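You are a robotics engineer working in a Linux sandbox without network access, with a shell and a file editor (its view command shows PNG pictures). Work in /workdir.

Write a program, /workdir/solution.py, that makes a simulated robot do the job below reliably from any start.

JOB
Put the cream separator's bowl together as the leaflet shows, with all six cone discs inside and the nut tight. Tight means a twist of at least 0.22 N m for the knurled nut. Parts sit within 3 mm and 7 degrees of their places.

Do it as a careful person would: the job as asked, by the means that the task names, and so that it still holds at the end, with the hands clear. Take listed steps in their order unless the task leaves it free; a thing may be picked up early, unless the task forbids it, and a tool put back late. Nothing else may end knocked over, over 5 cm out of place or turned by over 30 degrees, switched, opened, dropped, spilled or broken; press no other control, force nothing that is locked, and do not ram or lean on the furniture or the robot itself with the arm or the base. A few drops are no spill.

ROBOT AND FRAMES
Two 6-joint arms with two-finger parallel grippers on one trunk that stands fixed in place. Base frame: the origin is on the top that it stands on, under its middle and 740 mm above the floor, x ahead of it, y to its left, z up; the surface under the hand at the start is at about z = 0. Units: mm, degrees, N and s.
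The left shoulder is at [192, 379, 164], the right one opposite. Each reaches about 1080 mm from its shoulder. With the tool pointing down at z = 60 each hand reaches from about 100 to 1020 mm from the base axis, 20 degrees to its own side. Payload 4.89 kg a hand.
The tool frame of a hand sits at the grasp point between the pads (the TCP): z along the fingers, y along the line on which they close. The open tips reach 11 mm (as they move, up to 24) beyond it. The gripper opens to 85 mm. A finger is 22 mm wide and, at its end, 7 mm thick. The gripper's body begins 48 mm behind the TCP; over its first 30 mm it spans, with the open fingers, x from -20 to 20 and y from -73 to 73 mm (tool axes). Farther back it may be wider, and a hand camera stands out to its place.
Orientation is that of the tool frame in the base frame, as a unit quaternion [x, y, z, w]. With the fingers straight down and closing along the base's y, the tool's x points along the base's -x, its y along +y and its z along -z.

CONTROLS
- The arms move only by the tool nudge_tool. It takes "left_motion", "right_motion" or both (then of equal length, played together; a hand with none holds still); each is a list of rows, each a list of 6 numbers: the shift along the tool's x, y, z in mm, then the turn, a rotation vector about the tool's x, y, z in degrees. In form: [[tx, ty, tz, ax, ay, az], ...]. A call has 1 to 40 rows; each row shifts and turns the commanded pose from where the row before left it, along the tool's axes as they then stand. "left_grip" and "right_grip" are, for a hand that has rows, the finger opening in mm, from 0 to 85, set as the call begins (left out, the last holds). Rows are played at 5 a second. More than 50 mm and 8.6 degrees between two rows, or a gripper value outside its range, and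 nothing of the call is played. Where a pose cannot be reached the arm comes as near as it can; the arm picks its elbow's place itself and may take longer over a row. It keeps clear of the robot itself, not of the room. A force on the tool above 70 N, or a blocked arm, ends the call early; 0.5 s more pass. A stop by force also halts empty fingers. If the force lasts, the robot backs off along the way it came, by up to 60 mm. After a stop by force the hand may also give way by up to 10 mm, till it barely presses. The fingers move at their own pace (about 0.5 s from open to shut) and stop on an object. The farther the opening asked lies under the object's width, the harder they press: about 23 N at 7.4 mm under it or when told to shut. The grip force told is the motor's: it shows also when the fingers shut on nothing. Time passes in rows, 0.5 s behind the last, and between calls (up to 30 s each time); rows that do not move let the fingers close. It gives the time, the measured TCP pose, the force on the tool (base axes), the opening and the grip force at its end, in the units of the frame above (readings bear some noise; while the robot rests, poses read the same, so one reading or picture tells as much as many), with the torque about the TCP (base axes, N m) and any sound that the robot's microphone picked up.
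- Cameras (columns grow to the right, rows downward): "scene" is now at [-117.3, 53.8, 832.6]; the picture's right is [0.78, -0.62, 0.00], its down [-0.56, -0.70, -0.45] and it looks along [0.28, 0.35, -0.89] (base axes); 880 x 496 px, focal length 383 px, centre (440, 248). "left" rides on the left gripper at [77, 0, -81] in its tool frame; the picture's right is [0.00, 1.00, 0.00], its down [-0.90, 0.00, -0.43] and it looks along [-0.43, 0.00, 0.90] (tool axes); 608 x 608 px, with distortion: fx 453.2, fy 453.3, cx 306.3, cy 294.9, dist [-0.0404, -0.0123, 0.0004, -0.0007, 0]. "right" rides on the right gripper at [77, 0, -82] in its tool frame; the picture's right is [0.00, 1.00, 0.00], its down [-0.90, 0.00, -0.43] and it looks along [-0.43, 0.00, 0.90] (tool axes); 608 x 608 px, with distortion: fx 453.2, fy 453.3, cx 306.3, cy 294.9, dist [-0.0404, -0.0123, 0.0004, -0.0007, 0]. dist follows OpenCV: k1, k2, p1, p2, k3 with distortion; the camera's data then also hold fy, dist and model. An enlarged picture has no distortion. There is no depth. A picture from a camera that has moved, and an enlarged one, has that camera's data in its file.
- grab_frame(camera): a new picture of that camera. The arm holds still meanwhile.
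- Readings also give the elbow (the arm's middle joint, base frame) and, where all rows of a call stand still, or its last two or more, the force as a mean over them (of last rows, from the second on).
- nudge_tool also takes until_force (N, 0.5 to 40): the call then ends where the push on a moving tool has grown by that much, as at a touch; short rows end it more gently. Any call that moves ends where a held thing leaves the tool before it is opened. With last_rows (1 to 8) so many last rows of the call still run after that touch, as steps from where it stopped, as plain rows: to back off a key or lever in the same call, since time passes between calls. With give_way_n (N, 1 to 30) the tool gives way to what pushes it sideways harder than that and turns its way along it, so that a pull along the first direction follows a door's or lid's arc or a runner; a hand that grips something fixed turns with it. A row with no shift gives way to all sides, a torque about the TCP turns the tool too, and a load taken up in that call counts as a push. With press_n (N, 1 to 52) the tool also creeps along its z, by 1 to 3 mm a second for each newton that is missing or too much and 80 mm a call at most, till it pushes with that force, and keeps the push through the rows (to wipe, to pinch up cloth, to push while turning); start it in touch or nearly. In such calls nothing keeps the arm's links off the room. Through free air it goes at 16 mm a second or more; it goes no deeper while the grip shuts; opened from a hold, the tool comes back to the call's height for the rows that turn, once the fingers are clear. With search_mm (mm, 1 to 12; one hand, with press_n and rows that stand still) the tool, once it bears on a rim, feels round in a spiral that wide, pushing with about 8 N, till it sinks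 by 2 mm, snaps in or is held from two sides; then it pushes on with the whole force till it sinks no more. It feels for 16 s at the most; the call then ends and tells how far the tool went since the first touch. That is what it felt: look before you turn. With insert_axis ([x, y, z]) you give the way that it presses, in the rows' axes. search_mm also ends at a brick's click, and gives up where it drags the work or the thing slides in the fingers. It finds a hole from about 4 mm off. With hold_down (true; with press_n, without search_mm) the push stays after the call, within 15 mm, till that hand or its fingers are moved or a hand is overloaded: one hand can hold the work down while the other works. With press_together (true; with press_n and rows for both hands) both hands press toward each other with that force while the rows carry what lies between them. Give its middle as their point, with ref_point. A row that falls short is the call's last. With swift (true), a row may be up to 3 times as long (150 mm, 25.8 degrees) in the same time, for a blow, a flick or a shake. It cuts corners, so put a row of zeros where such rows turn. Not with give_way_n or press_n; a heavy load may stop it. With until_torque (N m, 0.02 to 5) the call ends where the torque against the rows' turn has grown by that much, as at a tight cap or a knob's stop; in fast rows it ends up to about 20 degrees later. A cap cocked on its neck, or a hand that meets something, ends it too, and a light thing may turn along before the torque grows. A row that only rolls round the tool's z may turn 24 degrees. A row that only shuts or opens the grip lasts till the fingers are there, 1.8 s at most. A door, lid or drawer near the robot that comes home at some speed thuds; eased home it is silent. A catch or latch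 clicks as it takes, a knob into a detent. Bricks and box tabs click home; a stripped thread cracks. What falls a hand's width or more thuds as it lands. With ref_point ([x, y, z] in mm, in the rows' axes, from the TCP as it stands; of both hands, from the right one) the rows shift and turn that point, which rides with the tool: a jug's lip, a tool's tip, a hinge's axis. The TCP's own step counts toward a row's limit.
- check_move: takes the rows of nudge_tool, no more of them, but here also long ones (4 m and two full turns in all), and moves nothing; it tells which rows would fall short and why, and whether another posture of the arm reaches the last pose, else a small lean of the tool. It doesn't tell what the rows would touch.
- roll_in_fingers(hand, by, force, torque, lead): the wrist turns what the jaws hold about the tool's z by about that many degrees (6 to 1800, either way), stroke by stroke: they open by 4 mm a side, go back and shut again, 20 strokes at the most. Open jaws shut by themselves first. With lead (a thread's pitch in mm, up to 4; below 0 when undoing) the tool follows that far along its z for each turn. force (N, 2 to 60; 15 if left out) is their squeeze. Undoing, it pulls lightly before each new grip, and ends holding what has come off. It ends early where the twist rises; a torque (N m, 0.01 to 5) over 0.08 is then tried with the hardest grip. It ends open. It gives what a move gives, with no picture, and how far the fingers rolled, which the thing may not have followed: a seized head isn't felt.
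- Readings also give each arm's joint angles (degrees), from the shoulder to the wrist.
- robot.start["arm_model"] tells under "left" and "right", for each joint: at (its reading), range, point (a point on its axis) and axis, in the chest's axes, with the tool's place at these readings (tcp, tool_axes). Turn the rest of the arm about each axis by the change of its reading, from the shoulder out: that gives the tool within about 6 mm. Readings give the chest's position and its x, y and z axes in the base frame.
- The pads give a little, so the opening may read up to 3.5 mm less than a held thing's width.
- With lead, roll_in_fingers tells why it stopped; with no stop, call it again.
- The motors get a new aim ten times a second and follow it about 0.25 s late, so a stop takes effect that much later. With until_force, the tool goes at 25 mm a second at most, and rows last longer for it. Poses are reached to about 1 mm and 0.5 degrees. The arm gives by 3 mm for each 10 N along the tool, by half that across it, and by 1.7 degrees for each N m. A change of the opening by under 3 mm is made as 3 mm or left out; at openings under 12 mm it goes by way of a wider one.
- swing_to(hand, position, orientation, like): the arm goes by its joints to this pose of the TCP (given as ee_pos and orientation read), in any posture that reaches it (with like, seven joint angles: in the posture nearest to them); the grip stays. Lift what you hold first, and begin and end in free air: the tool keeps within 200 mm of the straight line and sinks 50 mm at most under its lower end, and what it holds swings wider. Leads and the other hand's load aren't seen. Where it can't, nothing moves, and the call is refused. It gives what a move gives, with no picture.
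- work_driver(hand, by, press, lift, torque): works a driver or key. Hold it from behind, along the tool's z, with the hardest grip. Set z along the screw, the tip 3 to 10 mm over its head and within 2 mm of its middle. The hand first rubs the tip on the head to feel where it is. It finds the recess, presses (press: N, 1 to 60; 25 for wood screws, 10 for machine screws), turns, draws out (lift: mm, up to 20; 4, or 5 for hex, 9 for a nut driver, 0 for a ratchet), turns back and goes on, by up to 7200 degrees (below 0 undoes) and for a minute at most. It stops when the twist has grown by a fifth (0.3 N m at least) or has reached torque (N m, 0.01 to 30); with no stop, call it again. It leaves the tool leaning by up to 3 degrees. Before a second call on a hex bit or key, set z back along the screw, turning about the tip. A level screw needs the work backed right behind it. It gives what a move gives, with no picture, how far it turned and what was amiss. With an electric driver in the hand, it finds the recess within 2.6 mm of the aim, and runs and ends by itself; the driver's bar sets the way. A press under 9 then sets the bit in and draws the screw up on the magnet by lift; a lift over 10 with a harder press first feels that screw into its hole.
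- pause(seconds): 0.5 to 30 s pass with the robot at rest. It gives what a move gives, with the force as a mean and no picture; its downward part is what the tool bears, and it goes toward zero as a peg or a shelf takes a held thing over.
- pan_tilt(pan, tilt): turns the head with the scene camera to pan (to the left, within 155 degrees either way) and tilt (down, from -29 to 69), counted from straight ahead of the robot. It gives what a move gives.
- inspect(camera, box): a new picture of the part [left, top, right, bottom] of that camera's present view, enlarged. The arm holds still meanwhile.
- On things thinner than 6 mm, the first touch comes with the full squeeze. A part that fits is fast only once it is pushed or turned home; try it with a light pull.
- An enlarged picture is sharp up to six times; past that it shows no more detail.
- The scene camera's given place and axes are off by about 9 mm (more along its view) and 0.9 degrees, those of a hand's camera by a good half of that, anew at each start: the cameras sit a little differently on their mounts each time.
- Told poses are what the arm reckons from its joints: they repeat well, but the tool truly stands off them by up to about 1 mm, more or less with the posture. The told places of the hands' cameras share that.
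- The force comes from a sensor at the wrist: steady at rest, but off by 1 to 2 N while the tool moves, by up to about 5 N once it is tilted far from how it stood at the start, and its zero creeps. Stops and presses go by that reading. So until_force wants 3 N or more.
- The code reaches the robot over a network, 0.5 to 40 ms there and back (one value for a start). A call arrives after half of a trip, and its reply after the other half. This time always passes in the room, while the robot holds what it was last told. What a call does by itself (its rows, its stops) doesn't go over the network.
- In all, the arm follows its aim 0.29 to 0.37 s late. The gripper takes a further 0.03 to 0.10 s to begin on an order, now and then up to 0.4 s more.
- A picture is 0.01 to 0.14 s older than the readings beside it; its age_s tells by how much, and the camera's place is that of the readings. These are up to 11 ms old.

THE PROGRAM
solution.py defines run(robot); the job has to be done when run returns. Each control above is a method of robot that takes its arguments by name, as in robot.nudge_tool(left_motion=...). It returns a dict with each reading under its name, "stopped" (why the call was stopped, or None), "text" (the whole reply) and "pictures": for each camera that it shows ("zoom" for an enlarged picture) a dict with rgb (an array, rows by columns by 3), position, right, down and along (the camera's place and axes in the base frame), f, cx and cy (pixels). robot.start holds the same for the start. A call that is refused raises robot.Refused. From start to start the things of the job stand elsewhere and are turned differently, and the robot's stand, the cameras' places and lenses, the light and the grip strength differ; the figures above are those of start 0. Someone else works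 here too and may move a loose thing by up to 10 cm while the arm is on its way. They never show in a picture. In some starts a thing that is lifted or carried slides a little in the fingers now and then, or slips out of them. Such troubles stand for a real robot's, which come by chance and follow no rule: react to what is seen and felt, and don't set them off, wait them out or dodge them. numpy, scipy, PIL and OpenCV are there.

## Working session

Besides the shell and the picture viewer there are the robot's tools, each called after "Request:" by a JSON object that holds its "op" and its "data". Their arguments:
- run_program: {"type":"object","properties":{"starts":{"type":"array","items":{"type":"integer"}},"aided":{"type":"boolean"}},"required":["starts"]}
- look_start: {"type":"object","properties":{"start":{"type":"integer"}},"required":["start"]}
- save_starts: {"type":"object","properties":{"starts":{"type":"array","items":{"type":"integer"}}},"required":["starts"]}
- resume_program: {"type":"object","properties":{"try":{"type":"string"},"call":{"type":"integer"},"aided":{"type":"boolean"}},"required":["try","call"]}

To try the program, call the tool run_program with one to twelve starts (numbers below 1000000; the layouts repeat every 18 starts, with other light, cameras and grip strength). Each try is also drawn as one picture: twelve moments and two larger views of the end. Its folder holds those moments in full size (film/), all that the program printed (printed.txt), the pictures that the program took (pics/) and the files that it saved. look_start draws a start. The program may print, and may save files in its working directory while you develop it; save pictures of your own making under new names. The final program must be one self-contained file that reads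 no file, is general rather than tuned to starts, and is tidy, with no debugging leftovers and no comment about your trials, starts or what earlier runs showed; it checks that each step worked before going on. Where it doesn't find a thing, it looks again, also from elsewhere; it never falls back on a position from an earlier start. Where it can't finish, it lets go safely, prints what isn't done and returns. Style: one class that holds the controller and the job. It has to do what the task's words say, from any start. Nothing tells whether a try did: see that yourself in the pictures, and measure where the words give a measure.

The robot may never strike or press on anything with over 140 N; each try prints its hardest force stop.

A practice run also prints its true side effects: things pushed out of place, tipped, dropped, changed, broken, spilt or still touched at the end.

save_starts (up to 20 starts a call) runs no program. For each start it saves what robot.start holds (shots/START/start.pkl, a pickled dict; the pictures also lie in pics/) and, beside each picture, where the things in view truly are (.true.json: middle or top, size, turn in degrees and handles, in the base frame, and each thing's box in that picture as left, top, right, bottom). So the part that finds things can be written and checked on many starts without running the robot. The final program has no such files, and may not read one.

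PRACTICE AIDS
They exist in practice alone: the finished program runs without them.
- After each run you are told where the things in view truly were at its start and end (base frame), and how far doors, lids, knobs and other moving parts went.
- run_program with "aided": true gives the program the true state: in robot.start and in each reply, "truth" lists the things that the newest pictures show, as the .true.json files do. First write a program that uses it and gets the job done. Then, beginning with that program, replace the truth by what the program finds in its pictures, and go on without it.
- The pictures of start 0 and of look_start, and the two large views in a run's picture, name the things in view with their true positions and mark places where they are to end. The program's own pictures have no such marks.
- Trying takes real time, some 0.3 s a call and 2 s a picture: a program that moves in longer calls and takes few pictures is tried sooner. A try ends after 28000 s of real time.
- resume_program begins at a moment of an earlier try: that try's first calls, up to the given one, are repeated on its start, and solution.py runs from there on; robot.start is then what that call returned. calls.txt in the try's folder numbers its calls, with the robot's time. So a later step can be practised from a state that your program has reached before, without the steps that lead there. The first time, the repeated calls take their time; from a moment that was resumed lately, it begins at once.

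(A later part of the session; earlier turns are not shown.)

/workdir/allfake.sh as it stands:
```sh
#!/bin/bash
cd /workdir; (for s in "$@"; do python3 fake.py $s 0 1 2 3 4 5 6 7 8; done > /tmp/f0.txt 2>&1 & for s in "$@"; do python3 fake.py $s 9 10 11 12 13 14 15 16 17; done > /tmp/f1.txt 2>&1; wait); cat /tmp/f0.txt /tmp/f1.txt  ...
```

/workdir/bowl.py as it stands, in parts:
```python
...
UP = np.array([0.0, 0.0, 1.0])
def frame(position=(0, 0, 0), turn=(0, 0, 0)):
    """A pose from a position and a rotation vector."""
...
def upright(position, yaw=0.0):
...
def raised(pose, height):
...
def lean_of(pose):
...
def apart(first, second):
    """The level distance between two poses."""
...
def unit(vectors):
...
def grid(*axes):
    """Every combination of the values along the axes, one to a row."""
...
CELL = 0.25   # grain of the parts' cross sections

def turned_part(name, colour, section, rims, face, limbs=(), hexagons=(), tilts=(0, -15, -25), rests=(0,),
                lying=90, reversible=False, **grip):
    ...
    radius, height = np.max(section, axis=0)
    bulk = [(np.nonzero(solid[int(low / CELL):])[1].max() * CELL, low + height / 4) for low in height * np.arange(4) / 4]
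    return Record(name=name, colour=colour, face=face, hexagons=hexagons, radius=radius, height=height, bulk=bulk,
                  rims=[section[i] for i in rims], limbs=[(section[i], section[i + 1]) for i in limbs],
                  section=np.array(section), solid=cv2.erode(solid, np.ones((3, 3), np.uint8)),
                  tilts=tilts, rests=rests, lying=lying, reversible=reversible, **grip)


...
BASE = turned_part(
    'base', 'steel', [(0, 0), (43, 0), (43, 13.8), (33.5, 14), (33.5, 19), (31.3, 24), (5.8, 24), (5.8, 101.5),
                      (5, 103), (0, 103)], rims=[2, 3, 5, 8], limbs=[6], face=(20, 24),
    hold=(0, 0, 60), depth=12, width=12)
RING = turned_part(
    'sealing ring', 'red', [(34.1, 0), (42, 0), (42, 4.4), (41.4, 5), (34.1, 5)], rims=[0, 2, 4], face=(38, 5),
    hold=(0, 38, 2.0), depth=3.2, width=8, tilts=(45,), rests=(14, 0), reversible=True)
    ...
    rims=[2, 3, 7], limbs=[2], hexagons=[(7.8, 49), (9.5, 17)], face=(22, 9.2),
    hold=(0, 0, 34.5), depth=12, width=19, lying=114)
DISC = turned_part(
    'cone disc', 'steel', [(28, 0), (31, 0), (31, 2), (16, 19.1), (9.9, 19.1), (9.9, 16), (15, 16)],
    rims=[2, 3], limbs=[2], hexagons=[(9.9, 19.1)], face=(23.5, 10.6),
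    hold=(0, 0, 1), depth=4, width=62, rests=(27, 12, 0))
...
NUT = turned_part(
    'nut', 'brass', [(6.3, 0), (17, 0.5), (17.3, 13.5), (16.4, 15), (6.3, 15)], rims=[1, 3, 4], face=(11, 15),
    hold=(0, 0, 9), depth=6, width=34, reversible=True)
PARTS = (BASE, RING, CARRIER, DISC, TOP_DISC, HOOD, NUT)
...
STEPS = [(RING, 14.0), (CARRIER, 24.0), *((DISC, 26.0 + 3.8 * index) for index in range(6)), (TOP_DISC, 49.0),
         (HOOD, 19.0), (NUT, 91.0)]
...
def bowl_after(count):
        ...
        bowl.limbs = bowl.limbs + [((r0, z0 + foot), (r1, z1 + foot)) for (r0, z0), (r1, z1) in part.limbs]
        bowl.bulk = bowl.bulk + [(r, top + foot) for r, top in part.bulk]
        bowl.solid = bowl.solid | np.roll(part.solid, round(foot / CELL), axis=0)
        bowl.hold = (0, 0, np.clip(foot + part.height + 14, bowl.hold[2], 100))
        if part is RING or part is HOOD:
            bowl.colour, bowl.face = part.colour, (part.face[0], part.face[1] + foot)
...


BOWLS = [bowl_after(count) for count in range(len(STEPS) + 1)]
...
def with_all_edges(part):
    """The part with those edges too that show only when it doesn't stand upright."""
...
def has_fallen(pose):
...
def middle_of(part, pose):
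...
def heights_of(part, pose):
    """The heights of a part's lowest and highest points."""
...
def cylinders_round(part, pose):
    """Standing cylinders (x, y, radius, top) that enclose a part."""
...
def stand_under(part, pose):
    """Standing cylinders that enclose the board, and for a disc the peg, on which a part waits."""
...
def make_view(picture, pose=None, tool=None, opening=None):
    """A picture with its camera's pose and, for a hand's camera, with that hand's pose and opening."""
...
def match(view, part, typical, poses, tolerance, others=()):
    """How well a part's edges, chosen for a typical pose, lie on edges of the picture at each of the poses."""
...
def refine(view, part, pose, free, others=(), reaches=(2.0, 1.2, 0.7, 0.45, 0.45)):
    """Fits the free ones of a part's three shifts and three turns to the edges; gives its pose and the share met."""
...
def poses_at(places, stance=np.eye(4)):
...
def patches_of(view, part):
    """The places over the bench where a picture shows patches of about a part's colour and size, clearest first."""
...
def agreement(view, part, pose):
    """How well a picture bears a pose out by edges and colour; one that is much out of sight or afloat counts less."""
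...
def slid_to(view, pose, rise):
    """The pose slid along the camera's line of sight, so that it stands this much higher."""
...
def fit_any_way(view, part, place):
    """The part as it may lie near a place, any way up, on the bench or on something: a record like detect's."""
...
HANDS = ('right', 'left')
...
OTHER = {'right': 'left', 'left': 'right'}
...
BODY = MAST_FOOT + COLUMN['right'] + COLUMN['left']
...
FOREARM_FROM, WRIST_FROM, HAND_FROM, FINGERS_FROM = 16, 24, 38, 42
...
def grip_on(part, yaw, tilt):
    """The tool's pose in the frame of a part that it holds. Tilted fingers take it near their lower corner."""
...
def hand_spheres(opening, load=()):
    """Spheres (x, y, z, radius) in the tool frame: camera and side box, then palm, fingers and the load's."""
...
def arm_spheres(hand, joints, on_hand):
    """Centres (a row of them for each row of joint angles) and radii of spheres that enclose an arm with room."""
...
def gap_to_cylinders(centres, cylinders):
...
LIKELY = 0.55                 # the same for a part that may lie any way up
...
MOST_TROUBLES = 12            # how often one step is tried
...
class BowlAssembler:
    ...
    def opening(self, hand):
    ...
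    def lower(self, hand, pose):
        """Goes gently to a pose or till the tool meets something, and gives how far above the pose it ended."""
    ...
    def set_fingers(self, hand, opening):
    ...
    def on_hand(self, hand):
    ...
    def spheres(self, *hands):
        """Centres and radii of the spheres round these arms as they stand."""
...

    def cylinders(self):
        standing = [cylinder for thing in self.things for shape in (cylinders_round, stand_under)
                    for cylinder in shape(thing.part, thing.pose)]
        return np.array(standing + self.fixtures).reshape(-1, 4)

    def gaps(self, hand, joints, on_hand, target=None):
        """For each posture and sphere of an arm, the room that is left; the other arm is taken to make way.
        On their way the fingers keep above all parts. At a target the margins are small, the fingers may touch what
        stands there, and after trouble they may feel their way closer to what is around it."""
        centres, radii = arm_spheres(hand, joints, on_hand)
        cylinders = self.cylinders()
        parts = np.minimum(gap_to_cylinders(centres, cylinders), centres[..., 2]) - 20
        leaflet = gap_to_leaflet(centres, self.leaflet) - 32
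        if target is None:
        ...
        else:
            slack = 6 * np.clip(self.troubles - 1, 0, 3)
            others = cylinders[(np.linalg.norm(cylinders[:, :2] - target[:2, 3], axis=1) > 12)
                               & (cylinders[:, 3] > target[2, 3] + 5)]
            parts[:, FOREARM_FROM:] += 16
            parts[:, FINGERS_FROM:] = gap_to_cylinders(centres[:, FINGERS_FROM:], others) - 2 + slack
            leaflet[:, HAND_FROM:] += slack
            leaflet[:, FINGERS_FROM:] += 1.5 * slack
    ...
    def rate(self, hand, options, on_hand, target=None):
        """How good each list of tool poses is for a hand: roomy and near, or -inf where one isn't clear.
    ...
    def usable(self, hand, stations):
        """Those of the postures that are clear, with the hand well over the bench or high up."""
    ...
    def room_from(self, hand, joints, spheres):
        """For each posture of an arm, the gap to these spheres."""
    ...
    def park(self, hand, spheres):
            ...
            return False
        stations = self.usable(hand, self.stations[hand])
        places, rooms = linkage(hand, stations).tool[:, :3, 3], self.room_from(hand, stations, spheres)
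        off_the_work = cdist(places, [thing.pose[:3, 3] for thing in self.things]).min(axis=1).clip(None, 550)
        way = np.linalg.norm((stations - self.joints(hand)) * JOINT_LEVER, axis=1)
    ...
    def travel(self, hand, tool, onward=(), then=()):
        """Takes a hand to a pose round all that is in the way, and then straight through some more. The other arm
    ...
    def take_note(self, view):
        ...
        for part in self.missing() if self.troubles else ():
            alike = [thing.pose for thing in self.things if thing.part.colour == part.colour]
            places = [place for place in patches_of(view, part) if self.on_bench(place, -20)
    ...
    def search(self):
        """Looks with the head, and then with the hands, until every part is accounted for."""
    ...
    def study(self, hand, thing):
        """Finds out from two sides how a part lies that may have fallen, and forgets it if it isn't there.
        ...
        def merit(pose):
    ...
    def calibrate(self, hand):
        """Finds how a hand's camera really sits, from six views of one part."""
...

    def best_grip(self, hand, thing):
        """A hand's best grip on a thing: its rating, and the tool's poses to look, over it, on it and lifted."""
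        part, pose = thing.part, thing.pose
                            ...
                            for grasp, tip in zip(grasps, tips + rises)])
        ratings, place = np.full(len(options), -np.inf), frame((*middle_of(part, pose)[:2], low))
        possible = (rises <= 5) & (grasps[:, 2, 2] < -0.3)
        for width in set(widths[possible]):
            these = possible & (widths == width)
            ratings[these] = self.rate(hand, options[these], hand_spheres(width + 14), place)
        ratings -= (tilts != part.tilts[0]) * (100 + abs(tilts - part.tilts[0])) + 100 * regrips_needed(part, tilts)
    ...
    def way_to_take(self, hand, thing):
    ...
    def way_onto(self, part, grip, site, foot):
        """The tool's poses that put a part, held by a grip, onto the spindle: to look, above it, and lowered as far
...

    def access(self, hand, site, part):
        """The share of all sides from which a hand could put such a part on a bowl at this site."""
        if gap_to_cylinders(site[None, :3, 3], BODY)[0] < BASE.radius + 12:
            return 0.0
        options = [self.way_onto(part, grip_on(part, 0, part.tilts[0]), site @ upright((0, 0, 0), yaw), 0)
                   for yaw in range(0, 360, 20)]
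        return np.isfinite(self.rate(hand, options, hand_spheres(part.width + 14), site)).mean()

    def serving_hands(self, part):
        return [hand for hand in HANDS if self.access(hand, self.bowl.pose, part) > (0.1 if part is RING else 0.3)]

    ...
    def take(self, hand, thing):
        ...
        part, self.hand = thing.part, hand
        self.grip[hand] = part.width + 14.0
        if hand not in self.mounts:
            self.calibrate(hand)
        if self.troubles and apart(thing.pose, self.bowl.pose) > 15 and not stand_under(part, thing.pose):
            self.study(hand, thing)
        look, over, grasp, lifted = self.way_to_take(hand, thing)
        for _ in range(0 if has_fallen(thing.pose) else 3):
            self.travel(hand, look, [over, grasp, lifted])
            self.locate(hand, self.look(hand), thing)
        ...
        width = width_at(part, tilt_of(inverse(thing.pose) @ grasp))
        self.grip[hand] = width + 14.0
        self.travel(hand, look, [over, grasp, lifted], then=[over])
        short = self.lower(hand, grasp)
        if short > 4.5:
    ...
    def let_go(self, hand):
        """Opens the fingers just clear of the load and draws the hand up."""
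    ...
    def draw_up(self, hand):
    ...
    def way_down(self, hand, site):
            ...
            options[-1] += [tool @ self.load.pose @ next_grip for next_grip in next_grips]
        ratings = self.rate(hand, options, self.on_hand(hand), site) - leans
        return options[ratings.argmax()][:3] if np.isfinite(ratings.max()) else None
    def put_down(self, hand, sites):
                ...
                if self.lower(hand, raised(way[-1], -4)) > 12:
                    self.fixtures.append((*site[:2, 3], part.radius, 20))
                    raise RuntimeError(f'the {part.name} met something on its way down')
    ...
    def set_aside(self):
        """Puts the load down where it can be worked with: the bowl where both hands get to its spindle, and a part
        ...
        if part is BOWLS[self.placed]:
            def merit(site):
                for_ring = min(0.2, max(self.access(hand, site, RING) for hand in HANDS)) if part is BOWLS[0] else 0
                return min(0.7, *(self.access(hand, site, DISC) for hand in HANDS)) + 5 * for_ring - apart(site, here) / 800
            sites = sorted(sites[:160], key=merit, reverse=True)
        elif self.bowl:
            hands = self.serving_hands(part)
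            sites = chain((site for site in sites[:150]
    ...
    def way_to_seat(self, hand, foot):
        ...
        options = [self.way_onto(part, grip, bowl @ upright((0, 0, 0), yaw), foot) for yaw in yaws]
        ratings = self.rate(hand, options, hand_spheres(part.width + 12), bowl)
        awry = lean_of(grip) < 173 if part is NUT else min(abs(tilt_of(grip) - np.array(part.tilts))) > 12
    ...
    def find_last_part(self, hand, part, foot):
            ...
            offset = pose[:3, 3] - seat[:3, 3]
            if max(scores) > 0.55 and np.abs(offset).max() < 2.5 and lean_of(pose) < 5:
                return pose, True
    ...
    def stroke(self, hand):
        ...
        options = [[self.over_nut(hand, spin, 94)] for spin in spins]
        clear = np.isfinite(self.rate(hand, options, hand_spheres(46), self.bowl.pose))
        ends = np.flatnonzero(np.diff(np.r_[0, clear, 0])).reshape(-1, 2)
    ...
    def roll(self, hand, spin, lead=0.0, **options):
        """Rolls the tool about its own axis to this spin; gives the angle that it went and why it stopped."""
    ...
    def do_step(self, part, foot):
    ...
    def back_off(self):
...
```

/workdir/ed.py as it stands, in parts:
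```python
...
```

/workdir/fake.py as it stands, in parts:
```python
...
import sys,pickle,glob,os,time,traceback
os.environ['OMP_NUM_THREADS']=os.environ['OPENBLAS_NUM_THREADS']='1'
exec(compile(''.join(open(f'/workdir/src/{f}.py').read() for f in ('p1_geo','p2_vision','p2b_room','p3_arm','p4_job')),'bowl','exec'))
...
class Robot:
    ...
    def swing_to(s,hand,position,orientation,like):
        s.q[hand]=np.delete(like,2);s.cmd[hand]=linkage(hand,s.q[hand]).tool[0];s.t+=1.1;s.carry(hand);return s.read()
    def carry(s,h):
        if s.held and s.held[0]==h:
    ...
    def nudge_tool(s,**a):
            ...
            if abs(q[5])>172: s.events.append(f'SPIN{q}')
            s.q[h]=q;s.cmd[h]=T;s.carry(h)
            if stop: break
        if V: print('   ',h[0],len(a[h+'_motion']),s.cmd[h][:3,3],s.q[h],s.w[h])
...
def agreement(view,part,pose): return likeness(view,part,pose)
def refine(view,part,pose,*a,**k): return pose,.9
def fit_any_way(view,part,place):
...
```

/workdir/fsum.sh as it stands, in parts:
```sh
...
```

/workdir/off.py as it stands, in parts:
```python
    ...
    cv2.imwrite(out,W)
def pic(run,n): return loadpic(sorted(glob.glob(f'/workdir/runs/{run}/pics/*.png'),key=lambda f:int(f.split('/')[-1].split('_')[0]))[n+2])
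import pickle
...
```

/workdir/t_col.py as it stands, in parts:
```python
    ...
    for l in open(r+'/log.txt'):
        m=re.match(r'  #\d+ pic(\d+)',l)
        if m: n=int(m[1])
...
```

```bash
cd /workdir && cp -r src old/src_033 && cat > /tmp/e1.py <<'EOF'
import sys; sys.path.insert(0,'/workdir')
from ed import rep
# 1 park
rep("""        stations = self.usable(hand, self.stations[hand])
        places, rooms =""","""        stations = self.usable(hand, self.stations[hand])
        stations = stations[self.room_from(hand, stations, self.spheres(OTHER[hand])) > 20]
        places, rooms =""")
# 2 staircases
rep("""def turned_part(name,""",'''def steps_round(solid):
    """Stacked cylinders (radius, top) that enclose a cross section."""
    radii = np.maximum.accumulate((solid * np.arange(solid.shape[1])).max(axis=1)[::-1])[::-1]
    steps, top = [], 0
    while radii[top]:
        radius, top = radii[top], np.count_nonzero(radii > 0.8 * radii[top])
        steps.append((radius * CELL, top * CELL))
    return steps


def turned_part(name,''')
rep("""    bulk = [(np.nonzero(solid[int(low / CELL):])[1].max() * CELL, low + height / 4) for low in height * np.arange(4) / 4]
    return Record(name=name, colour=colour, face=face, hexagons=hexagons, radius=radius, height=height, bulk=bulk,
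""","""    return Record(name=name, colour=colour, face=face, hexagons=hexagons, radius=radius, height=height,
""")
rep("""                  section=np.array(section), solid=cv2.erode(solid, np.ones((3, 3), np.uint8)),
""","""                  section=np.array(section), solid=cv2.erode(solid, np.ones((3, 3), np.uint8)), bulk=steps_round(solid),
""")
rep("""        bowl.bulk = bowl.bulk + [(r, top + foot) for r, top in part.bulk]
        bowl.solid = bowl.solid | np.roll(part.solid, round(foot / CELL), axis=0)
""","""        bowl.solid = bowl.solid | np.roll(part.solid, round(foot / CELL), axis=0)
        bowl.bulk = steps_round(bowl.solid)
""")
# 3 gaps by identity
rep("""    def cylinders(self):
        standing = [cylinder for thing in self.things for shape in (cylinders_round, stand_under)
                    for cylinder in shape(thing.part, thing.pose)]
""","""    def cylinders(self, but_for=None):
        standing = [cylinder for thing in self.things if thing is not but_for
                    for cylinder in cylinders_round(thing.part, thing.pose) + stand_under(thing.part, thing.pose)]
""")
rep('''        On their way the fingers keep above all parts. At a target the margins are small, the fingers may touch what
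        stands there, and after trouble they may feel their way closer to what is around it."""
        centres, radii = arm_spheres(hand, joints, on_hand)
        cylinders = self.cylinders()
        parts = np.minimum(gap_to_cylinders(centres, cylinders), centres[..., 2]) - 20
''','''        On their way the fingers keep above all parts. At a target thing the margins are small, the fingers may touch
        it, and after trouble they may feel their way closer to what is around it."""
        centres, radii = arm_spheres(hand, joints, on_hand)
        parts = np.minimum(gap_to_cylinders(centres, self.cylinders()), centres[..., 2]) - 20
''')
rep("""            slack = 6 * np.clip(self.troubles - 1, 0, 3)
            others = cylinders[(np.linalg.norm(cylinders[:, :2] - target[:2, 3], axis=1) > 12)
                               & (cylinders[:, 3] > target[2, 3] + 5)]
            parts[:, FOREARM_FROM:] += 16
            parts[:, FINGERS_FROM:] = gap_to_cylinders(centres[:, FINGERS_FROM:], others) - 2 + slack
""","""            others = self.cylinders(but_for=target)
            others = others[others[:, 3] > heights_of(target.part, target.pose)[0] + 5]
            parts[:, FOREARM_FROM:] += 16
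            parts[:, FINGERS_FROM:] = gap_to_cylinders(centres[:, FINGERS_FROM:], others) - 2 + 3 * min(self.troubles, 2)
            slack = 6 * np.clip(self.troubles - 1, 0, 3)
""")
rep("""        ratings, place = np.full(len(options), -np.inf), frame((*middle_of(part, pose)[:2], low))
""","""        ratings = np.full(len(options), -np.inf)
""")
rep("self.rate(hand, options[these], hand_spheres(width + 14), place)","self.rate(hand, options[these], hand_spheres(self.opening_for(width)), thing)")
rep('''    def best_grip(self, hand, thing):
''','''    def opening_for(self, width):
        """How far the fingers open to go round a part. After trouble it may lie close to something."""
        return width + (8.0 if self.troubles else 14.0)

    def best_grip(self, hand, thing):
''')
rep('''    def access(self, hand, site, part):
        """The share of all sides from which a hand could put such a part on a bowl at this site."""
        if gap_to_cylinders(site[None, :3, 3], BODY)[0] < BASE.radius + 12:
            return 0.0
        options = [self.way_onto(part, grip_on(part, 0, part.tilts[0]), site @ upright((0, 0, 0), yaw), 0)
                   for yaw in range(0, 360, 20)]
        return np.isfinite(self.rate(hand, options, hand_spheres(part.width + 14), site)).mean()
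''','''    def access(self, hand, bowl, part):
        """The share of all sides from which a hand could put such a part on a bowl that stands so."""
        if gap_to_cylinders(bowl.pose[None, :3, 3], BODY)[0] < BASE.radius + 12:
            return 0.0
        options = [self.way_onto(part, grip_on(part, 0, part.tilts[0]), bowl.pose @ upright((0, 0, 0), yaw), 0)
                   for yaw in range(0, 360, 20)]
        return np.isfinite(self.rate(hand, options, hand_spheres(part.width + 14), bowl)).mean()
''')
rep("self.access(hand, self.bowl.pose, part)","self.access(hand, self.bowl, part)")
rep("""            def merit(site):
                for_ring = min(0.2, max(self.access(hand, site, RING) for hand in HANDS)) if part is BOWLS[0] else 0
                return min(0.7, *(self.access(hand, site, DISC) for hand in HANDS)) + 5 * for_ring - apart(site, here) / 800
""","""            def merit(site):
                bowl = Record(part=part, pose=site)
                for_ring = min(0.2, max(self.access(hand, bowl, RING) for hand in HANDS)) if part is BOWLS[0] else 0
                for_discs = min(0.7, *(self.access(hand, bowl, DISC) for hand in HANDS))
                return for_discs + 5 * for_ring - apart(site, here) / 800
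""")
rep("self.rate(hand, options, self.on_hand(hand), site) - leans","self.rate(hand, options, self.on_hand(hand), Record(part=part, pose=site)) - leans")
rep("ratings = self.rate(hand, options, hand_spheres(part.width + 12), bowl)","ratings = self.rate(hand, options, hand_spheres(part.width + 12), self.bowl)")
rep("self.rate(hand, options, hand_spheres(46), self.bowl.pose)","self.rate(hand, options, hand_spheres(46), self.bowl)")
rep("self.fixtures.append((*site[:2, 3], part.radius, 20))","self.fixtures.append((*site[:2, 3], part.radius, 4))")
# 4 take
rep("""        self.grip[hand] = part.width + 14.0
        if hand not in self.mounts:
            self.calibrate(hand)
        if self.troubles and apart(thing.pose, self.bowl.pose) > 15 and not stand_under(part, thing.pose):
            self.study(hand, thing)
        look, over, grasp, lifted = self.way_to_take(hand, thing)
        for _ in range(0 if has_fallen(thing.pose) else 3):
""","""        self.grip[hand] = self.opening_for(part.width)
        if hand not in self.mounts:
            self.calibrate(hand)
        may_have_fallen = has_fallen(thing.pose) or self.troubles and thing.pose[2, 3] < 22 and thing is not self.bowl
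        if may_have_fallen:
            self.study(hand, thing)
        look, over, grasp, lifted = self.way_to_take(hand, thing)
        for _ in range(0 if may_have_fallen and lean_of(thing.pose) > 4 else 3):
""")
rep("""        self.grip[hand] = width + 14.0
        self.travel(hand, look, [over, grasp, lifted], then=[over])
""","""        self.grip[hand] = self.opening_for(width)
        self.travel(hand, look, [over, grasp, lifted], then=[raised(over, look[2, 3] - over[2, 3]), over])
""")
# 6
rep("alike = [thing.pose for thing in self.things if thing.part.colour == part.colour]","alike = [thing.pose for thing in self.things if thing.part.colour == part.colour == 'steel']")
# 8
rep("if max(scores) > 0.55 and np.abs(offset).max() < 2.5 and lean_of(pose) < 5:","if max(scores) > 0.55 and np.abs(offset).max() < (4.0 if part is NUT else 2.5) and lean_of(pose) < 5:")
EOF
python3 /tmp/e1.py && cat lib.py off.py && python3 -c "
from lib import *
for p in PARTS+tuple(BOWLS[i] for i in (1,2,3,8,9,10,11)): print(p.name,p.bulk)"; grep -h "STUDY" runs/03[23]_*/log.txt | wc -l
```

```text
for f in ('p1_geo','p2_vision','p2b_room','p3_arm'): exec(compile(open(f'/workdir/src/{f}.py').read(),f,'exec'))
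KEY=dict(base=BASE,ring=RING,carrier=CARRIER,disc=DISC,top=TOP_DISC,hood=HOOD,nut=NUT)
np.set_printoptions(precision=2,suppress=True,linewidth=200)
def draw(view,part,pose,others=(),img=None,col=(0,255,0),r=18):
    if img is None: img=view.image.clip(0,255).astype(np.uint8)[:,:,::-1].copy()
    P,N=edges_in_sight(view,part,pose,others)
    for u in project(view,apply(pose,P)): cv2.circle(img,tuple(np.rint(u*16).astype(int).tolist()),r,col,-1,cv2.LINE_AA,4)
    return img
TN={'separator bowl base':BASE,'sealing ring':RING,'disc carrier':CARRIER,'cone disc':DISC,'top disc':TOP_DISC,'bowl hood':HOOD,'knurled nut':NUT}
def truths(tr): return [(TN[t['name']],np.array([*t['centre'][:2],t['foot_top_z'][0]]),t) for t in tr if t['name'] in TN]
import json,glob,cv2,numpy as np
np.set_printoptions(precision=2,suppress=True,linewidth=200)
def loadpic(f):
    f=f[:-4] if f.endswith('.png') else f
    j=json.load(open(f+'.json'));j['rgb']=cv2.imread(f+'.png')[:,:,::-1].copy();return j
def draw(V,view,body,pose,others=(),img=None,col=(0,255,0)):
    if img is None: img=view.image.clip(0,255).astype(np.uint8)[:,:,::-1].copy()
    P,N=V.edges_in_sight(view,body,pose,others)
    for u in V.project(view,V.apply(pose,P)): cv2.circle(img,tuple(np.rint(u*16).astype(int).tolist()),18,col,-1,cv2.LINE_AA,4)
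    return img
def sheet(ims,out,cols,size=None):
    if size: ims=[cv2.resize(i,(size,int(size*i.shape[0]/i.shape[1])),interpolation=cv2.INTER_AREA) for i in ims]
    h=max(i.shape[0] for i in ims);w=max(i.shape[1] for i in ims)
    W=np.zeros((h*((len(ims)+cols-1)//cols),w*cols,3),np.uint8)
    for k,i in enumerate(ims): W[h*(k//cols):h*(k//cols)+i.shape[0],w*(k%cols):w*(k%cols)+i.shape[1]]=i
    cv2.imwrite(out,W)
def pic(run,n): return loadpic(sorted(glob.glob(f'/workdir/runs/{run}/pics/*.png'),key=lambda f:int(f.split('/')[-1].split('_')[0]))[n+2])
import pickle
def metas(run):
    f=open(f'/workdir/runs/{run}/views.pkl','rb');out=[]
    while True:
        try: out.append(pickle.load(f))
        except EOFError: return out
base [(np.float64(43.0), np.float64(14.25)), (np.float64(33.5), np.float64(24.25)), (np.float64(5.75), np.float64(103.25))]
sealing ring [(np.float64(42.0), np.float64(5.25))]
disc carrier [(np.float64(29.0), np.float64(8.0)), (np.float64(23.0), np.float64(13.25)), (np.float64(18.25), np.float64(17.25)), (np.float64(9.5), np.float64(49.25))]
cone disc [(np.float64(31.0), np.float64(9.0)), (np.float64(24.75), np.float64(14.75)), (np.float64(19.75), np.float64(19.25))]
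top disc [(np.float64(31.0), np.float64(9.25)), (np.float64(24.75), np.float64(15.0)), (np.float64(19.75), np.float64(19.5)), (np.float64(15.0), np.float64(33.25))]
hood [(np.float64(42.0), np.float64(41.0)), (np.float64(33.5), np.float64(48.75)), (np.float64(26.75), np.float64(55.0)), (np.float64(21.25), np.float64(72.25))]
nut [(np.float64(17.25), np.float64(15.25))]
base [(np.float64(42.75), np.float64(19.0)), (np.float64(33.25), np.float64(24.0)), (np.float64(5.5), np.float64(103.0))]
base [(np.float64(42.75), np.float64(19.0)), (np.float64(33.25), np.float64(27.75)), (np.float64(26.5), np.float64(33.75)), (np.float64(21.0), np.float64(38.25)), (np.float64(16.75), np.float64(41.0)), (np.float64(9.25), np.float64(73.0)), (np.float64(5.5), np.float64(103.0))]
base [(np.float64(42.75), np.float64(19.0)), (np.float64(33.25), np.float64(32.5)), (np.float64(26.5), np.float64(38.75)), (np.float64(21.0), np.float64(43.5)), (np.float64(16.75), np.float64(45.0)), (np.float64(9.25), np.float64(73.0)), (np.float64(5.5), np.float64(103.0))]
base [(np.float64(42.75), np.float64(19.0)), (np.float64(33.25), np.float64(51.5)), (np.float64(26.5), np.float64(57.75)), (np.float64(21.0), np.float64(62.5)), (np.float64(16.75), np.float64(64.0)), (np.float64(9.25), np.float64(73.0)), (np.float64(5.5), np.float64(103.0))]
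base [(np.float64(42.75), np.float64(19.0)), (np.float64(33.25), np.float64(55.5)), (np.float64(26.5), np.float64(62.0)), (np.float64(21.0), np.float64(66.75)), (np.float64(16.75), np.float64(82.0)), (np.float64(5.5), np.float64(103.0))]
base [(np.float64(42.75), np.float64(58.75)), (np.float64(34.0), np.float64(67.0)), (np.float64(27.0), np.float64(73.25)), (np.float64(21.5), np.float64(91.0)), (np.float64(5.5), np.float64(103.0))]
base [(np.float64(42.75), np.float64(58.75)), (np.float64(34.0), np.float64(67.0)), (np.float64(27.0), np.float64(73.25)), (np.float64(21.5), np.float64(91.0)), (np.float64(17.0), np.float64(106.0))]
93
```

```bash
cd /workdir && cat > /tmp/e2.py <<'EOF'
import sys; sys.path.insert(0,'/workdir')
from ed import rep
rep('''def cylinders_round(part, pose):
''','''def at_rest(part, pose):
    """The pose in which a part comes to rest on the bench from this one: upright, on its side or upside down."""
    tip = min(np.array([0, part.lying, 180]) - lean_of(pose), key=abs)
    middle = middle_of(part, pose)
    pose = frame(middle, tip * unit(np.cross(UP, pose[:3, 2]))) @ frame(-middle) @ pose
    return raised(pose, -heights_of(part, pose)[0])


def cylinders_round(part, pose):
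''')
rep('''    return Record(part=part, pose=slid_to(view, pose, -lowest * (lowest < 6)), score=agreement(view, part, pose))
''','''    return Record(part=part, pose=slid_to(view, pose, -lowest * (lowest < 6)), score=agreement(view, part, pose))


def best_of(views, part, poses):
    """The pose, from about one of these, that the views bear out best, and how well. One at rest is the likelier."""
    def merit(pose):
        return np.mean([agreement(view, part, pose) for view in views])

    shape = with_all_edges(part)
    free = max([*poses, *(refine(view, shape, pose, range(5))[0] for view in views for pose in poses)], key=merit)
    resting = at_rest(part, free)
    for spread, tolerance in ((8.0, 1.2), (1.5, 0.5)):
        trials = poses_at(grid(*[np.linspace(-spread, spread, 13)] * 2, [0]), resting)
        resting = trials[sum(match(view, shape, resting, trials, tolerance) for view in views).argmax()]
    return max((free, merit(free)), (resting, merit(resting) + 0.06), key=lambda result: result[1])
''')
rep('''        part, views, poses = thing.part, [], [thing.pose]

        def merit(pose):
            return np.mean([agreement(view, part, pose) for view in views]) + 0.05 * (lean_of(pose) < 5)

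''','''        part, views, poses = thing.part, [], [thing.pose]
''')
rep('''            poses += [refine(view, with_all_edges(part), pose, range(5))[0] for view in views for pose in poses]
            thing.pose = max(poses, key=merit)
        if merit(thing.pose) < LIKELY - 0.1:
''','''            thing.pose, merit = best_of(views, part, poses)
        if merit < LIKELY - 0.1:
''')
rep('''        """After trouble, draws the working hand up with its load or with loose fingers. A load that gives trouble
        again, or with which the job is given up, is put down."""
        try:
            if not self.load and self.grip[self.hand] == 0:
                self.set_fingers(self.hand, min(self.opening(self.hand) + 12, 85))
            self.draw_up(self.hand)
            if self.load:
                self.load.troubles += 1
                if self.load.troubles > 1 or self.troubles == MOST_TROUBLES:
                    self.set_aside()
        except RuntimeError as trouble:
            print(f'While backing off: {trouble}.')
''','''        """After trouble, draws the working hand up with its load or with loose fingers. A load that gives trouble
        again is put down."""
        if not self.load and self.grip[self.hand] == 0:
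            self.set_fingers(self.hand, min(self.opening(self.hand) + 12, 85))
        self.draw_up(self.hand)
        if self.load:
            self.load.troubles += 1
            if self.load.troubles % 2 == 0:
                self.set_aside()

    def give_up(self):
        """Frees the hand: a load goes to a free place or, failing that, gently onto what is under it."""
        with suppress(RuntimeError):
            self.back_off()
            if self.load:
                self.set_aside()
        with suppress(RuntimeError):
            if self.load:
                height = heights_of(self.load.part, self.aim[self.hand] @ self.load.pose)[0]
                self.lower(self.hand, raised(self.aim[self.hand], -height))
                self.let_go(self.hand)
        print('Not done:', ', '.join(part.name for part, _ in STEPS[self.done:]))
''')
rep('''            try:
                self.do_step(*STEPS[self.done])
''','''            try:
                if self.troubles:
                    self.back_off()
                self.do_step(*STEPS[self.done])
''')
rep('''                self.troubles += 1
                self.back_off()
''','''                self.troubles += 1
''')
rep('''            print('Not done:', ', '.join(part.name for part, _ in STEPS[self.done:]))


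def run''','''            self.give_up()


def run''')
EOF
python3 /tmp/e2.py && grep -B14 -m2 "STUDY" runs/033_start290/log.txt | cut -c1-220; python3 - <<'EOF'
import sys; sys.path.insert(0,'/workdir')
import off
m=off.metas('033_start290'); print(len(m), m[20].keys(), m[20]['n'], m[20]['truth'][:1])
EOF
```

```text
164 dict_keys(['n', 'pose', 'f', 'centre', 'tool', 'opening', 'truth', 'step', 'load']) 21 [{'name': 'separator bowl base', 'centre': [108.0, 95.0, 52.0], 'size': [86.0, 86.0, 103.0], 'yaw': 65.0, 'tilt': 0, 'foot_top_z': [0.0, 103.0]}]
```

```bash
cd /workdir && cat > t_study.py <<'EOF'
import sys,re,glob,os
os.environ['OMP_NUM_THREADS']=os.environ['OPENBLAS_NUM_THREADS']='1'
from lib import *
import off
cv2.setNumThreads(1)
rng=np.random.default_rng(0);P={p.name:p for p in PARTS}
for f in sorted(glob.glob('runs/03[23]_*/log.txt'))[int(sys.argv[1])::2]:
    run=f.split('/')[1];pics=[];M=None;seen=set()
    for line in open(f):
        m=re.search(r' pic(\d+) ',line)
        if m: pics.append(int(m[1]))
        m=re.match(r'STUDY ([a-z ]+) \[(.*?)\] lean ([\d.]+).*err \[(.*?)\] tilt (\d+)',line)
        if not m: continue
        part=P[m[1]];M=M or {x['n']:x for x in off.metas(run)}
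        ts=[t for t in M[pics[-1]]['truth'] if TN.get(t['name']) is part]
        t=min(ts,key=lambda t:np.linalg.norm(np.array(m[2].split(),float)-t['centre']))
        key=(part.name,tuple(np.round(np.array(t['centre'])/3)))
        if key in seen: continue
        seen.add(key)
        pose=upright(np.array(t['centre'])-part.height/2*UP+rng.normal(0,6,3));poses=[pose];views=[]
        for n in pics[-2:]:
            x=M[n];views.append(make_view(off.pic(run,n),x['pose'],x['tool'],x['opening']))
            middle=middle_of(part,pose)
            patches=[p for p in patches_of(views[-1],part) if np.linalg.norm(p-middle)<55]
            poses+=[pose]+[fit_any_way(views[-1],part,p).pose for p in (middle,*patches[:1])]
            pose,merit=best_of(views,part,poses)
        print(run[-3:],pics[-1],part.name[:7],'z',t['centre'][2],'tilt',t['tilt'],'| old',m[3],np.array(m[4].split(),float),'| new %.0f'%lean_of(pose),(middle_of(part,pose)-t['centre']).round(1),'%.2f'%merit,flush=True)
EOF
(python3 t_study.py 0 > /tmp/s0.txt 2>&1 & python3 t_study.py 1 > /tmp/s1.txt 2>&1; wait); cat /tmp/s0.txt /tmp/s1.txt
```

```text
270 29 sealing z 18.0 tilt 23 | old 23.2 [-0.1  0.9 -0.8] | new 23 [-0.1  0.9 -0.7] 0.87
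270 44 disc ca z 17.0 tilt 113 | old 112.9 [-0.2  0.2 -0.9] | new 114 [-0.3 -0.3  0.1] 0.70
274 39 disc ca z 18.0 tilt 111 | old 111.4 [ 0.3 -0.1  0.4] | new 114 [ 0.2 -0.8 -0.9] 0.78
274 52 disc ca z 25.0 tilt 0 | old 0.1 [-0.5 -0.2 -0.1] | new 0 [-0.9  0.1 -0.5] 0.88
274 78 top dis z 17.0 tilt 0 | old 0.3 [-0.3 -0.6 -0.3] | new 0 [-0.3 -0.6 -0.5] 0.96
274 85 hood z 36.0 tilt 0 | old 0.0 [-0.2  0.3  0. ] | new 0 [-0.4  0.4  0. ] 0.82
274 93 nut z 16.0 tilt 90 | old 88.7 [-0.2  1.   1.2] | new 90 [-0.2  0.7  1.3] 0.64
279 24 disc ca z 18.0 tilt 115 | old 114.6 [-0.3  0.4 -0.7] | new 114 [-0.3  0.4 -0.9] 0.90
286 29 sealing z 19.0 tilt 23 | old 23.0 [-0.5 -0.5 -0.3] | new 23 [-0.5 -0.5 -0.3] 0.84
286 44 disc ca z 25.0 tilt 0 | old 0.1 [ 0.   0.  -0.9] | new 0 [-0.2  0.3 -0.5] 0.89
286 72 top dis z 17.0 tilt 0 | old 0.2 [-0.1  0.1 -0.3] | new 0 [-0.6  0.1 -0.5] 0.97
292 31 disc ca z 18.0 tilt 111 | old 111.3 [ 0.6 -0.5  0.6] | new 114 [ 1.1 -0.7 -0.9] 0.86
292 34 disc ca z 18.0 tilt 111 | old 111.3 [-0.4  0.5  0.6] | new 114 [-0.4  0.5 -0.9] 0.88
292 37 disc ca z 25.0 tilt 0 | old 1.2 [ 0.1 -0.3  0.1] | new 0 [ 0.4 -0.3 -0.5] 0.90
292 69 top dis z 17.0 tilt 0 | old 0.2 [ 0.   0.4 -0.4] | new 0 [-0.2  0.6 -0.5] 0.96
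292 75 top dis z 17.0 tilt 0 | old 0.2 [-0.1  0.2 -0.4] | new 0 [-0.4  0.2 -0.5] 0.86
292 85 nut z 8.0 tilt 0 | old 164.2 [ 1.7 -0.5 -0.7] | new 0 [ 0.2  0.4 -0.5] 0.94
292 91 nut z 16.0 tilt 90 | old 91.2 [ 0.3  0.2 -1.6] | new 90 [0.  0.1 1.3] 0.78
292 94 nut z 8.0 tilt 180 | old 1.1 [-0.  -0.6  0.4] | new 0 [ 0.7 -0.2 -0.5] 0.93
292 102 nut z 16.0 tilt 90 | old 82.0 [2.  0.2 1.8] | new 90 [0.4 0.8 1.3] 0.72
292 105 nut z 16.0 tilt 90 | old 92.1 [-0.   0.6  1.4] | new 90 [1.3 1.1 1.3] 0.74
292 108 nut z 8.0 tilt 0 | old 1.4 [ 0.6  0.3 -0.4] | new 0 [ 0.1  0.1 -0.5] 0.91
294 24 sealing z 17.0 tilt 0 | old 0.3 [ 1.4  1.1 -1.9] | new 0 [ 1.4  1.1 -2. ] 0.92
294 43 disc ca z 18.0 tilt 111 | old 111.4 [ 0.1  0.5 -0.2] | new 114 [-0.1  0.5 -0.9] 0.82
294 46 disc ca z 25.0 tilt 0 | old 0.1 [ 0.2  0.3 -0.6] | new 0 [ 0.7  0.5 -0.5] 0.91
296 25 sealing z 10.0 tilt 169 | old 9.8 [-0.5  0.3 -0.3] | new 10 [-0.5  0.3 -0.3] 0.93
296 36 disc ca z 26.0 tilt 94 | old 94.0 [ 0.4 -0.3  0.9] | new 94 [ 0.4 -0.3  0.8] 0.67
296 39 disc ca z 25.0 tilt 0 | old 0.4 [-0.1 -0.4 -1. ] | new 0 [-0.1 -0.7 -0.5] 0.91
296 73 top dis z 17.0 tilt 180 | old 179.7 [ 0.4 -0.4  1.7] | new 180 [-0.1 -0.4 -0.5] 0.92
296 77 top dis z 23.0 tilt 13 | old 13.3 [0.7 0.3 0.2] | new 13 [0.7 0.3 0.2] 0.85
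272 75 disc ca z 18.0 tilt 111 | old 111.2 [ 0.   0.1 -0.8] | new 114 [-0.3 -0.8 -0.9] 0.77
277 25 disc ca z 18.0 tilt 111 | old 110.9 [ 0.5 -0.2  0.1] | new 114 [ 0.3 -0.  -0.9] 0.69
277 36 disc ca z 18.0 tilt 111 | old 111.3 [ 0.3 -0.4  0.4] | new 180 [ 9.5 -6.7  6.5] 0.45
277 47 disc ca z 28.0 tilt 8 | old 7.5 [-0.5 -0.  -0.4] | new 8 [-0.4  0.  -0.4] 0.81
277 76 top dis z 17.0 tilt 180 | old 179.8 [-0.1 -0.3 -0.5] | new 180 [-0.3 -0.1 -0.5] 0.93
277 90 top dis z 17.0 tilt 180 | old 179.9 [ 0.7  0.4 -0.5] | new 180 [ 0.7  0.4 -0.5] 0.92
283 29 disc ca z 25.0 tilt 0 | old 0.6 [ 0.6  1.  -0.2] | new 0 [ 0.8  0.8 -0.5] 0.93
283 45 disc ca z 17.0 tilt 113 | old 113.0 [ 0.1 -0.4 -0.2] | new 114 [ 0.1 -0.4  0.1] 0.82
283 48 disc ca z 25.0 tilt 0 | old 0.4 [ 0.4  0.9 -0.3] | new 0 [ 0.2  0.8 -0.5] 0.92
283 52 disc ca z 25.0 tilt 0 | old 0.2 [-0.6 -1.2 -1.5] | new 0 [-0.6 -1.1 -0.5] 0.90
287 29 sealing z 3.0 tilt 0 | old 0.1 [-0.2 -0.8 -0.1] | new 0 [-0.5 -0.8 -0.5] 1.01
287 45 disc ca z 17.0 tilt 113 | old 112.7 [-0.4 -0.6 -0.3] | new 114 [-0.2 -0.8  0.1] 0.91
287 48 disc ca z 25.0 tilt 0 | old 0.7 [-0.7 -0.2 -0.3] | new 0 [-0.4  0.6 -0.5] 0.90
287 80 top dis z 21.0 tilt 118 | old 118.3 [ 0.5 -0.  -0.2] | new 117 [ 0.3 -0.7  0. ] 0.84
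287 83 top dis z 17.0 tilt 0 | old 0.3 [-0.  -0.5 -0.3] | new 0 [-0.  -0.3 -0.5] 0.78
291 38 sealing z 19.0 tilt 24 | old 23.8 [ 0.8  0.5 -0.2] | new 24 [ 0.8  0.5 -0.3] 0.83
291 40 sealing z 20.0 tilt 25 | old 25.1 [0.1 0.7 0.1] | new 25 [0.1 0.7 0.1] 0.83
291 42 sealing z 20.0 tilt 25 | old 25.2 [-0.1 -0.3 -1.1] | new 25 [-0.1 -0.3 -1.1] 0.83
291 44 sealing z 20.0 tilt 25 | old 25.2 [ 0.2  0.2 -0.2] | new 25 [ 0.2  0.2 -0.1] 0.84
291 46 sealing z 20.0 tilt 25 | old 23.9 [-0.1  0.3 -0.7] | new 25 [-0.1  0.3 -1. ] 0.84
291 48 sealing z 20.0 tilt 25 | old 25.0 [0.2 0.3 0. ] | new 25 [0.2 0.3 0. ] 0.87
291 50 sealing z 19.0 tilt 24 | old 23.8 [ 0.2  0.4 -0.6] | new 24 [ 0.2  0.4 -0.6] 0.86
293 31 sealing z 19.0 tilt 24 | old 23.7 [0.6 0.4 1. ] | new 24 [0.6 0.4 1. ] 0.89
295 19 sealing z 16.0 tilt 19 | old 18.1 [ 0.9 -0.1 -1.5] | new 18 [ 0.9 -0.1 -1.5] 0.93
295 30 disc ca z 18.0 tilt 111 | old 110.0 [ 0.1 -0.1  1.3] | new 114 [ 0.2 -0.1 -0.9] 0.82
295 33 disc ca z 18.0 tilt 111 | old 111.3 [0.9 0.1 0.6] | new 114 [ 0.2  0.6 -0.9] 0.83
295 36 disc ca z 25.0 tilt 0 | old 0.1 [ 0.  -0.1 -0.4] | new 0 [-0.2  0.1 -0.5] 0.92
295 68 top dis z 17.0 tilt 0 | old 0.2 [ 0.4  0.2 -1.6] | new 0 [ 0.5 -0.5 -0.5] 0.97
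295 84 nut z 8.0 tilt 180 | old 3.1 [ 0.8  0.1 -1.1] | new 0 [ 0.8  0.5 -0.5] 0.92
295 90 nut z 8.0 tilt 180 | old 162.4 [0.9 1.1 0.6] | new 0 [ 0.6  0.8 -0.5] 0.94
295 102 nut z 8.0 tilt 180 | old 1.9 [ 0.9 -0.4 -1.1] | new 0 [ 0.9  0.1 -0.5] 0.91
295 110 nut z 16.0 tilt 90 | old 89.8 [-0.2 -0.5 -0.1] | new 90 [1.2 0.5 1.3] 0.74
295 114 nut z 8.0 tilt 0 | old 3.9 [0.  0.2 0.5] | new 0 [ 0.4  0.7 -0.5] 0.93
```

```bash
cd /workdir && python3 - <<'EOF'
from ed import rep
rep("depth=12, width=19, lying=114)","depth=12, width=19, lying=112)")
rep("if merit < LIKELY - 0.1:","if merit < LIKELY - 0.05:")
s=open('fake.py').read()
s=s.replace("""            s.q[h]=q;s.cmd[h]=T;s.carry(h)
""","""            s.q[h]=q;s.cmd[h]=T;s.carry(h);s.clash()
""").replace("""s.t+=1.1;s.carry(hand);return s.read()
""","""s.t+=1.1;s.carry(hand);s.clash();return s.read()
    def clash(s):
        (a,ra),(b,rb)=[arm_spheres(h,s.q[h],hand_spheres(s.w[h])) for h in HANDS]
        g=(cdist(a[0],b[0])-ra[:,None]-rb).min()
        if g<-5 and not any(e.startswith('ARMS') for e in s.events[-1:]): s.events.append(f'ARMS{g:.0f}@{s.ctl.done}')
""").replace("def refine(view,part,pose,*a,**k): return pose,.9","def best_of(views,part,poses):\n    p=max(poses,key=lambda p:likeness(views[-1],part,p)+likeness(views[0],part,p));return p,max(likeness(v,part,p) for v in views)")
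open('fake.py','w').write(s)
EOF
time DROP=1 ./allfake.sh 0 > /dev/null; ./fsum.sh
```

```text
1 == L0 done 11 sim 634 cpu 16 ? ? L!0 LL!0 ? LL!180 L>117 L>0 LL!0 ? LL!90 ? L>0 L[]
1 Step 1: neither hand can get at the sealing ring.
1 == L1 done 11 sim 784 cpu 51 ? L!0 ? LL!112 L>0 LL!117 L>117 L^177 >0 LL!97 L^177 >0 LL!180 ? L>0 L^178 >180 L>105 L>0 L[]
1 == L2 done 11 sim 538 cpu 14 ? R!0 RR!0 RR!117 R^177 >0 RR!0 RR!90 R>0 R[]
1 == L3 done 11 sim 662 cpu 18 ? R!0 RR!0 ? RL!117 R>0 RR!97 R^187 >0 RL!90 L>90 L>0 L[]
1 == L4 done 11 sim 749 cpu 79 ? ? ? ? R>0 R!0 RR!112 R>0 RL!117 ? L>0 LL!97 ? R^218 >0 RR!90 R>0 R[]
10 Step 11: the right hand was short.
1 == L5 done 10 sim 554 cpu 20 ? ? R!0 RR!0 RR!117 ? R>117 R>0 RR!97 R>0 RR!180 R^178 >180 R['UNREACHABLE', 'UNREACHABLE', 'UNREACHABLE', 'UNREACHABLE', 'UNREACHABLE', 'UNREACHABLE', 'UNREACHABLE', 'UNREACHABLE', 'UNREACHABLE', 'UNREACHABLE', 'UNREACHABLE']
1 == L6 done 11 sim 844 cpu 56 ? ? L!0 ? LR!112 R>0 RR!180 ? R>117 R>0 RR!97 ? R^177 >0 RR>0 R!180 ? R^178 >180 R>90 R>0 R[]
1 == L7 done 11 sim 787 cpu 23 ? ? R!0 ? RR!0 RR!117 ? R>0 RR!97 R>0 RR>0 L!180 ? L^178 >180 L>90 L>0 L[]
1 == L8 done 11 sim 677 cpu 22 ? R>0 R!0 RR!112 R>0 RL!117 R>0 RR!97 R^192 >0 RR!90 R>0 R[]
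1 == L9 done 11 sim 741 cpu 28 ? ? L!0 LL!0 ? LR!117 ? R>0 RR!97 R^189 >0 RR!180 R^178 >180 R>90 R>0 R[]
1 == L10 done 11 sim 729 cpu 23 ? ? ? R!0 ? RR!0 ? RR!180 R^179 >117 R>0 RR!97 R^177 >0 RR!180 R^178 >180 R>90 R>0 R[]
1 == L11 done 11 sim 646 cpu 21 ? R!0 ? LR!0 RL!117 ? R^205 >0 RR!97 R>0 RR!90 R>0 R[]
1 == L12 done 11 sim 587 cpu 43 R!0 RR!0 RL!117 L>0 LL!0 LR!90 ? R>0 R[]
1 == L13 done 11 sim 706 cpu 17 ? R!0 RR!0 RL!117 L>0 LL!0 LL!180 L^178 >180 L>90 L>0 L[]
2 Step 2: the right hand has no room to look.
1 == L14 done 11 sim 665 cpu 34 ? R!0 RR!0 ? RRLR!117 ? R>117 R>0 RR!0 RR!90 ? R>0 R[]
1 == L15 done 11 sim 650 cpu 21 ? ? R!0 LL!112 L>0 LL!117 ? L>117 L>0 LR!0 RR!90 ? R>0 R[]
1 == L16 done 11 sim 662 cpu 24 ? ? R!0 ? LR>0 R!0 RL!117 L>0 RR!0 RR!90 ? R>0 R[]
1 == L17 done 11 sim 864 cpu 36 ? R!0 RR!112 R^185 >0 RR>0 L!180 ? L>132 L>0 LL!97 R^179 >0 RL!180 R^178 >180 L>90 R>0 R[]
real	4m59.681s
user	8m48.549s
sys	0m6.165s
```

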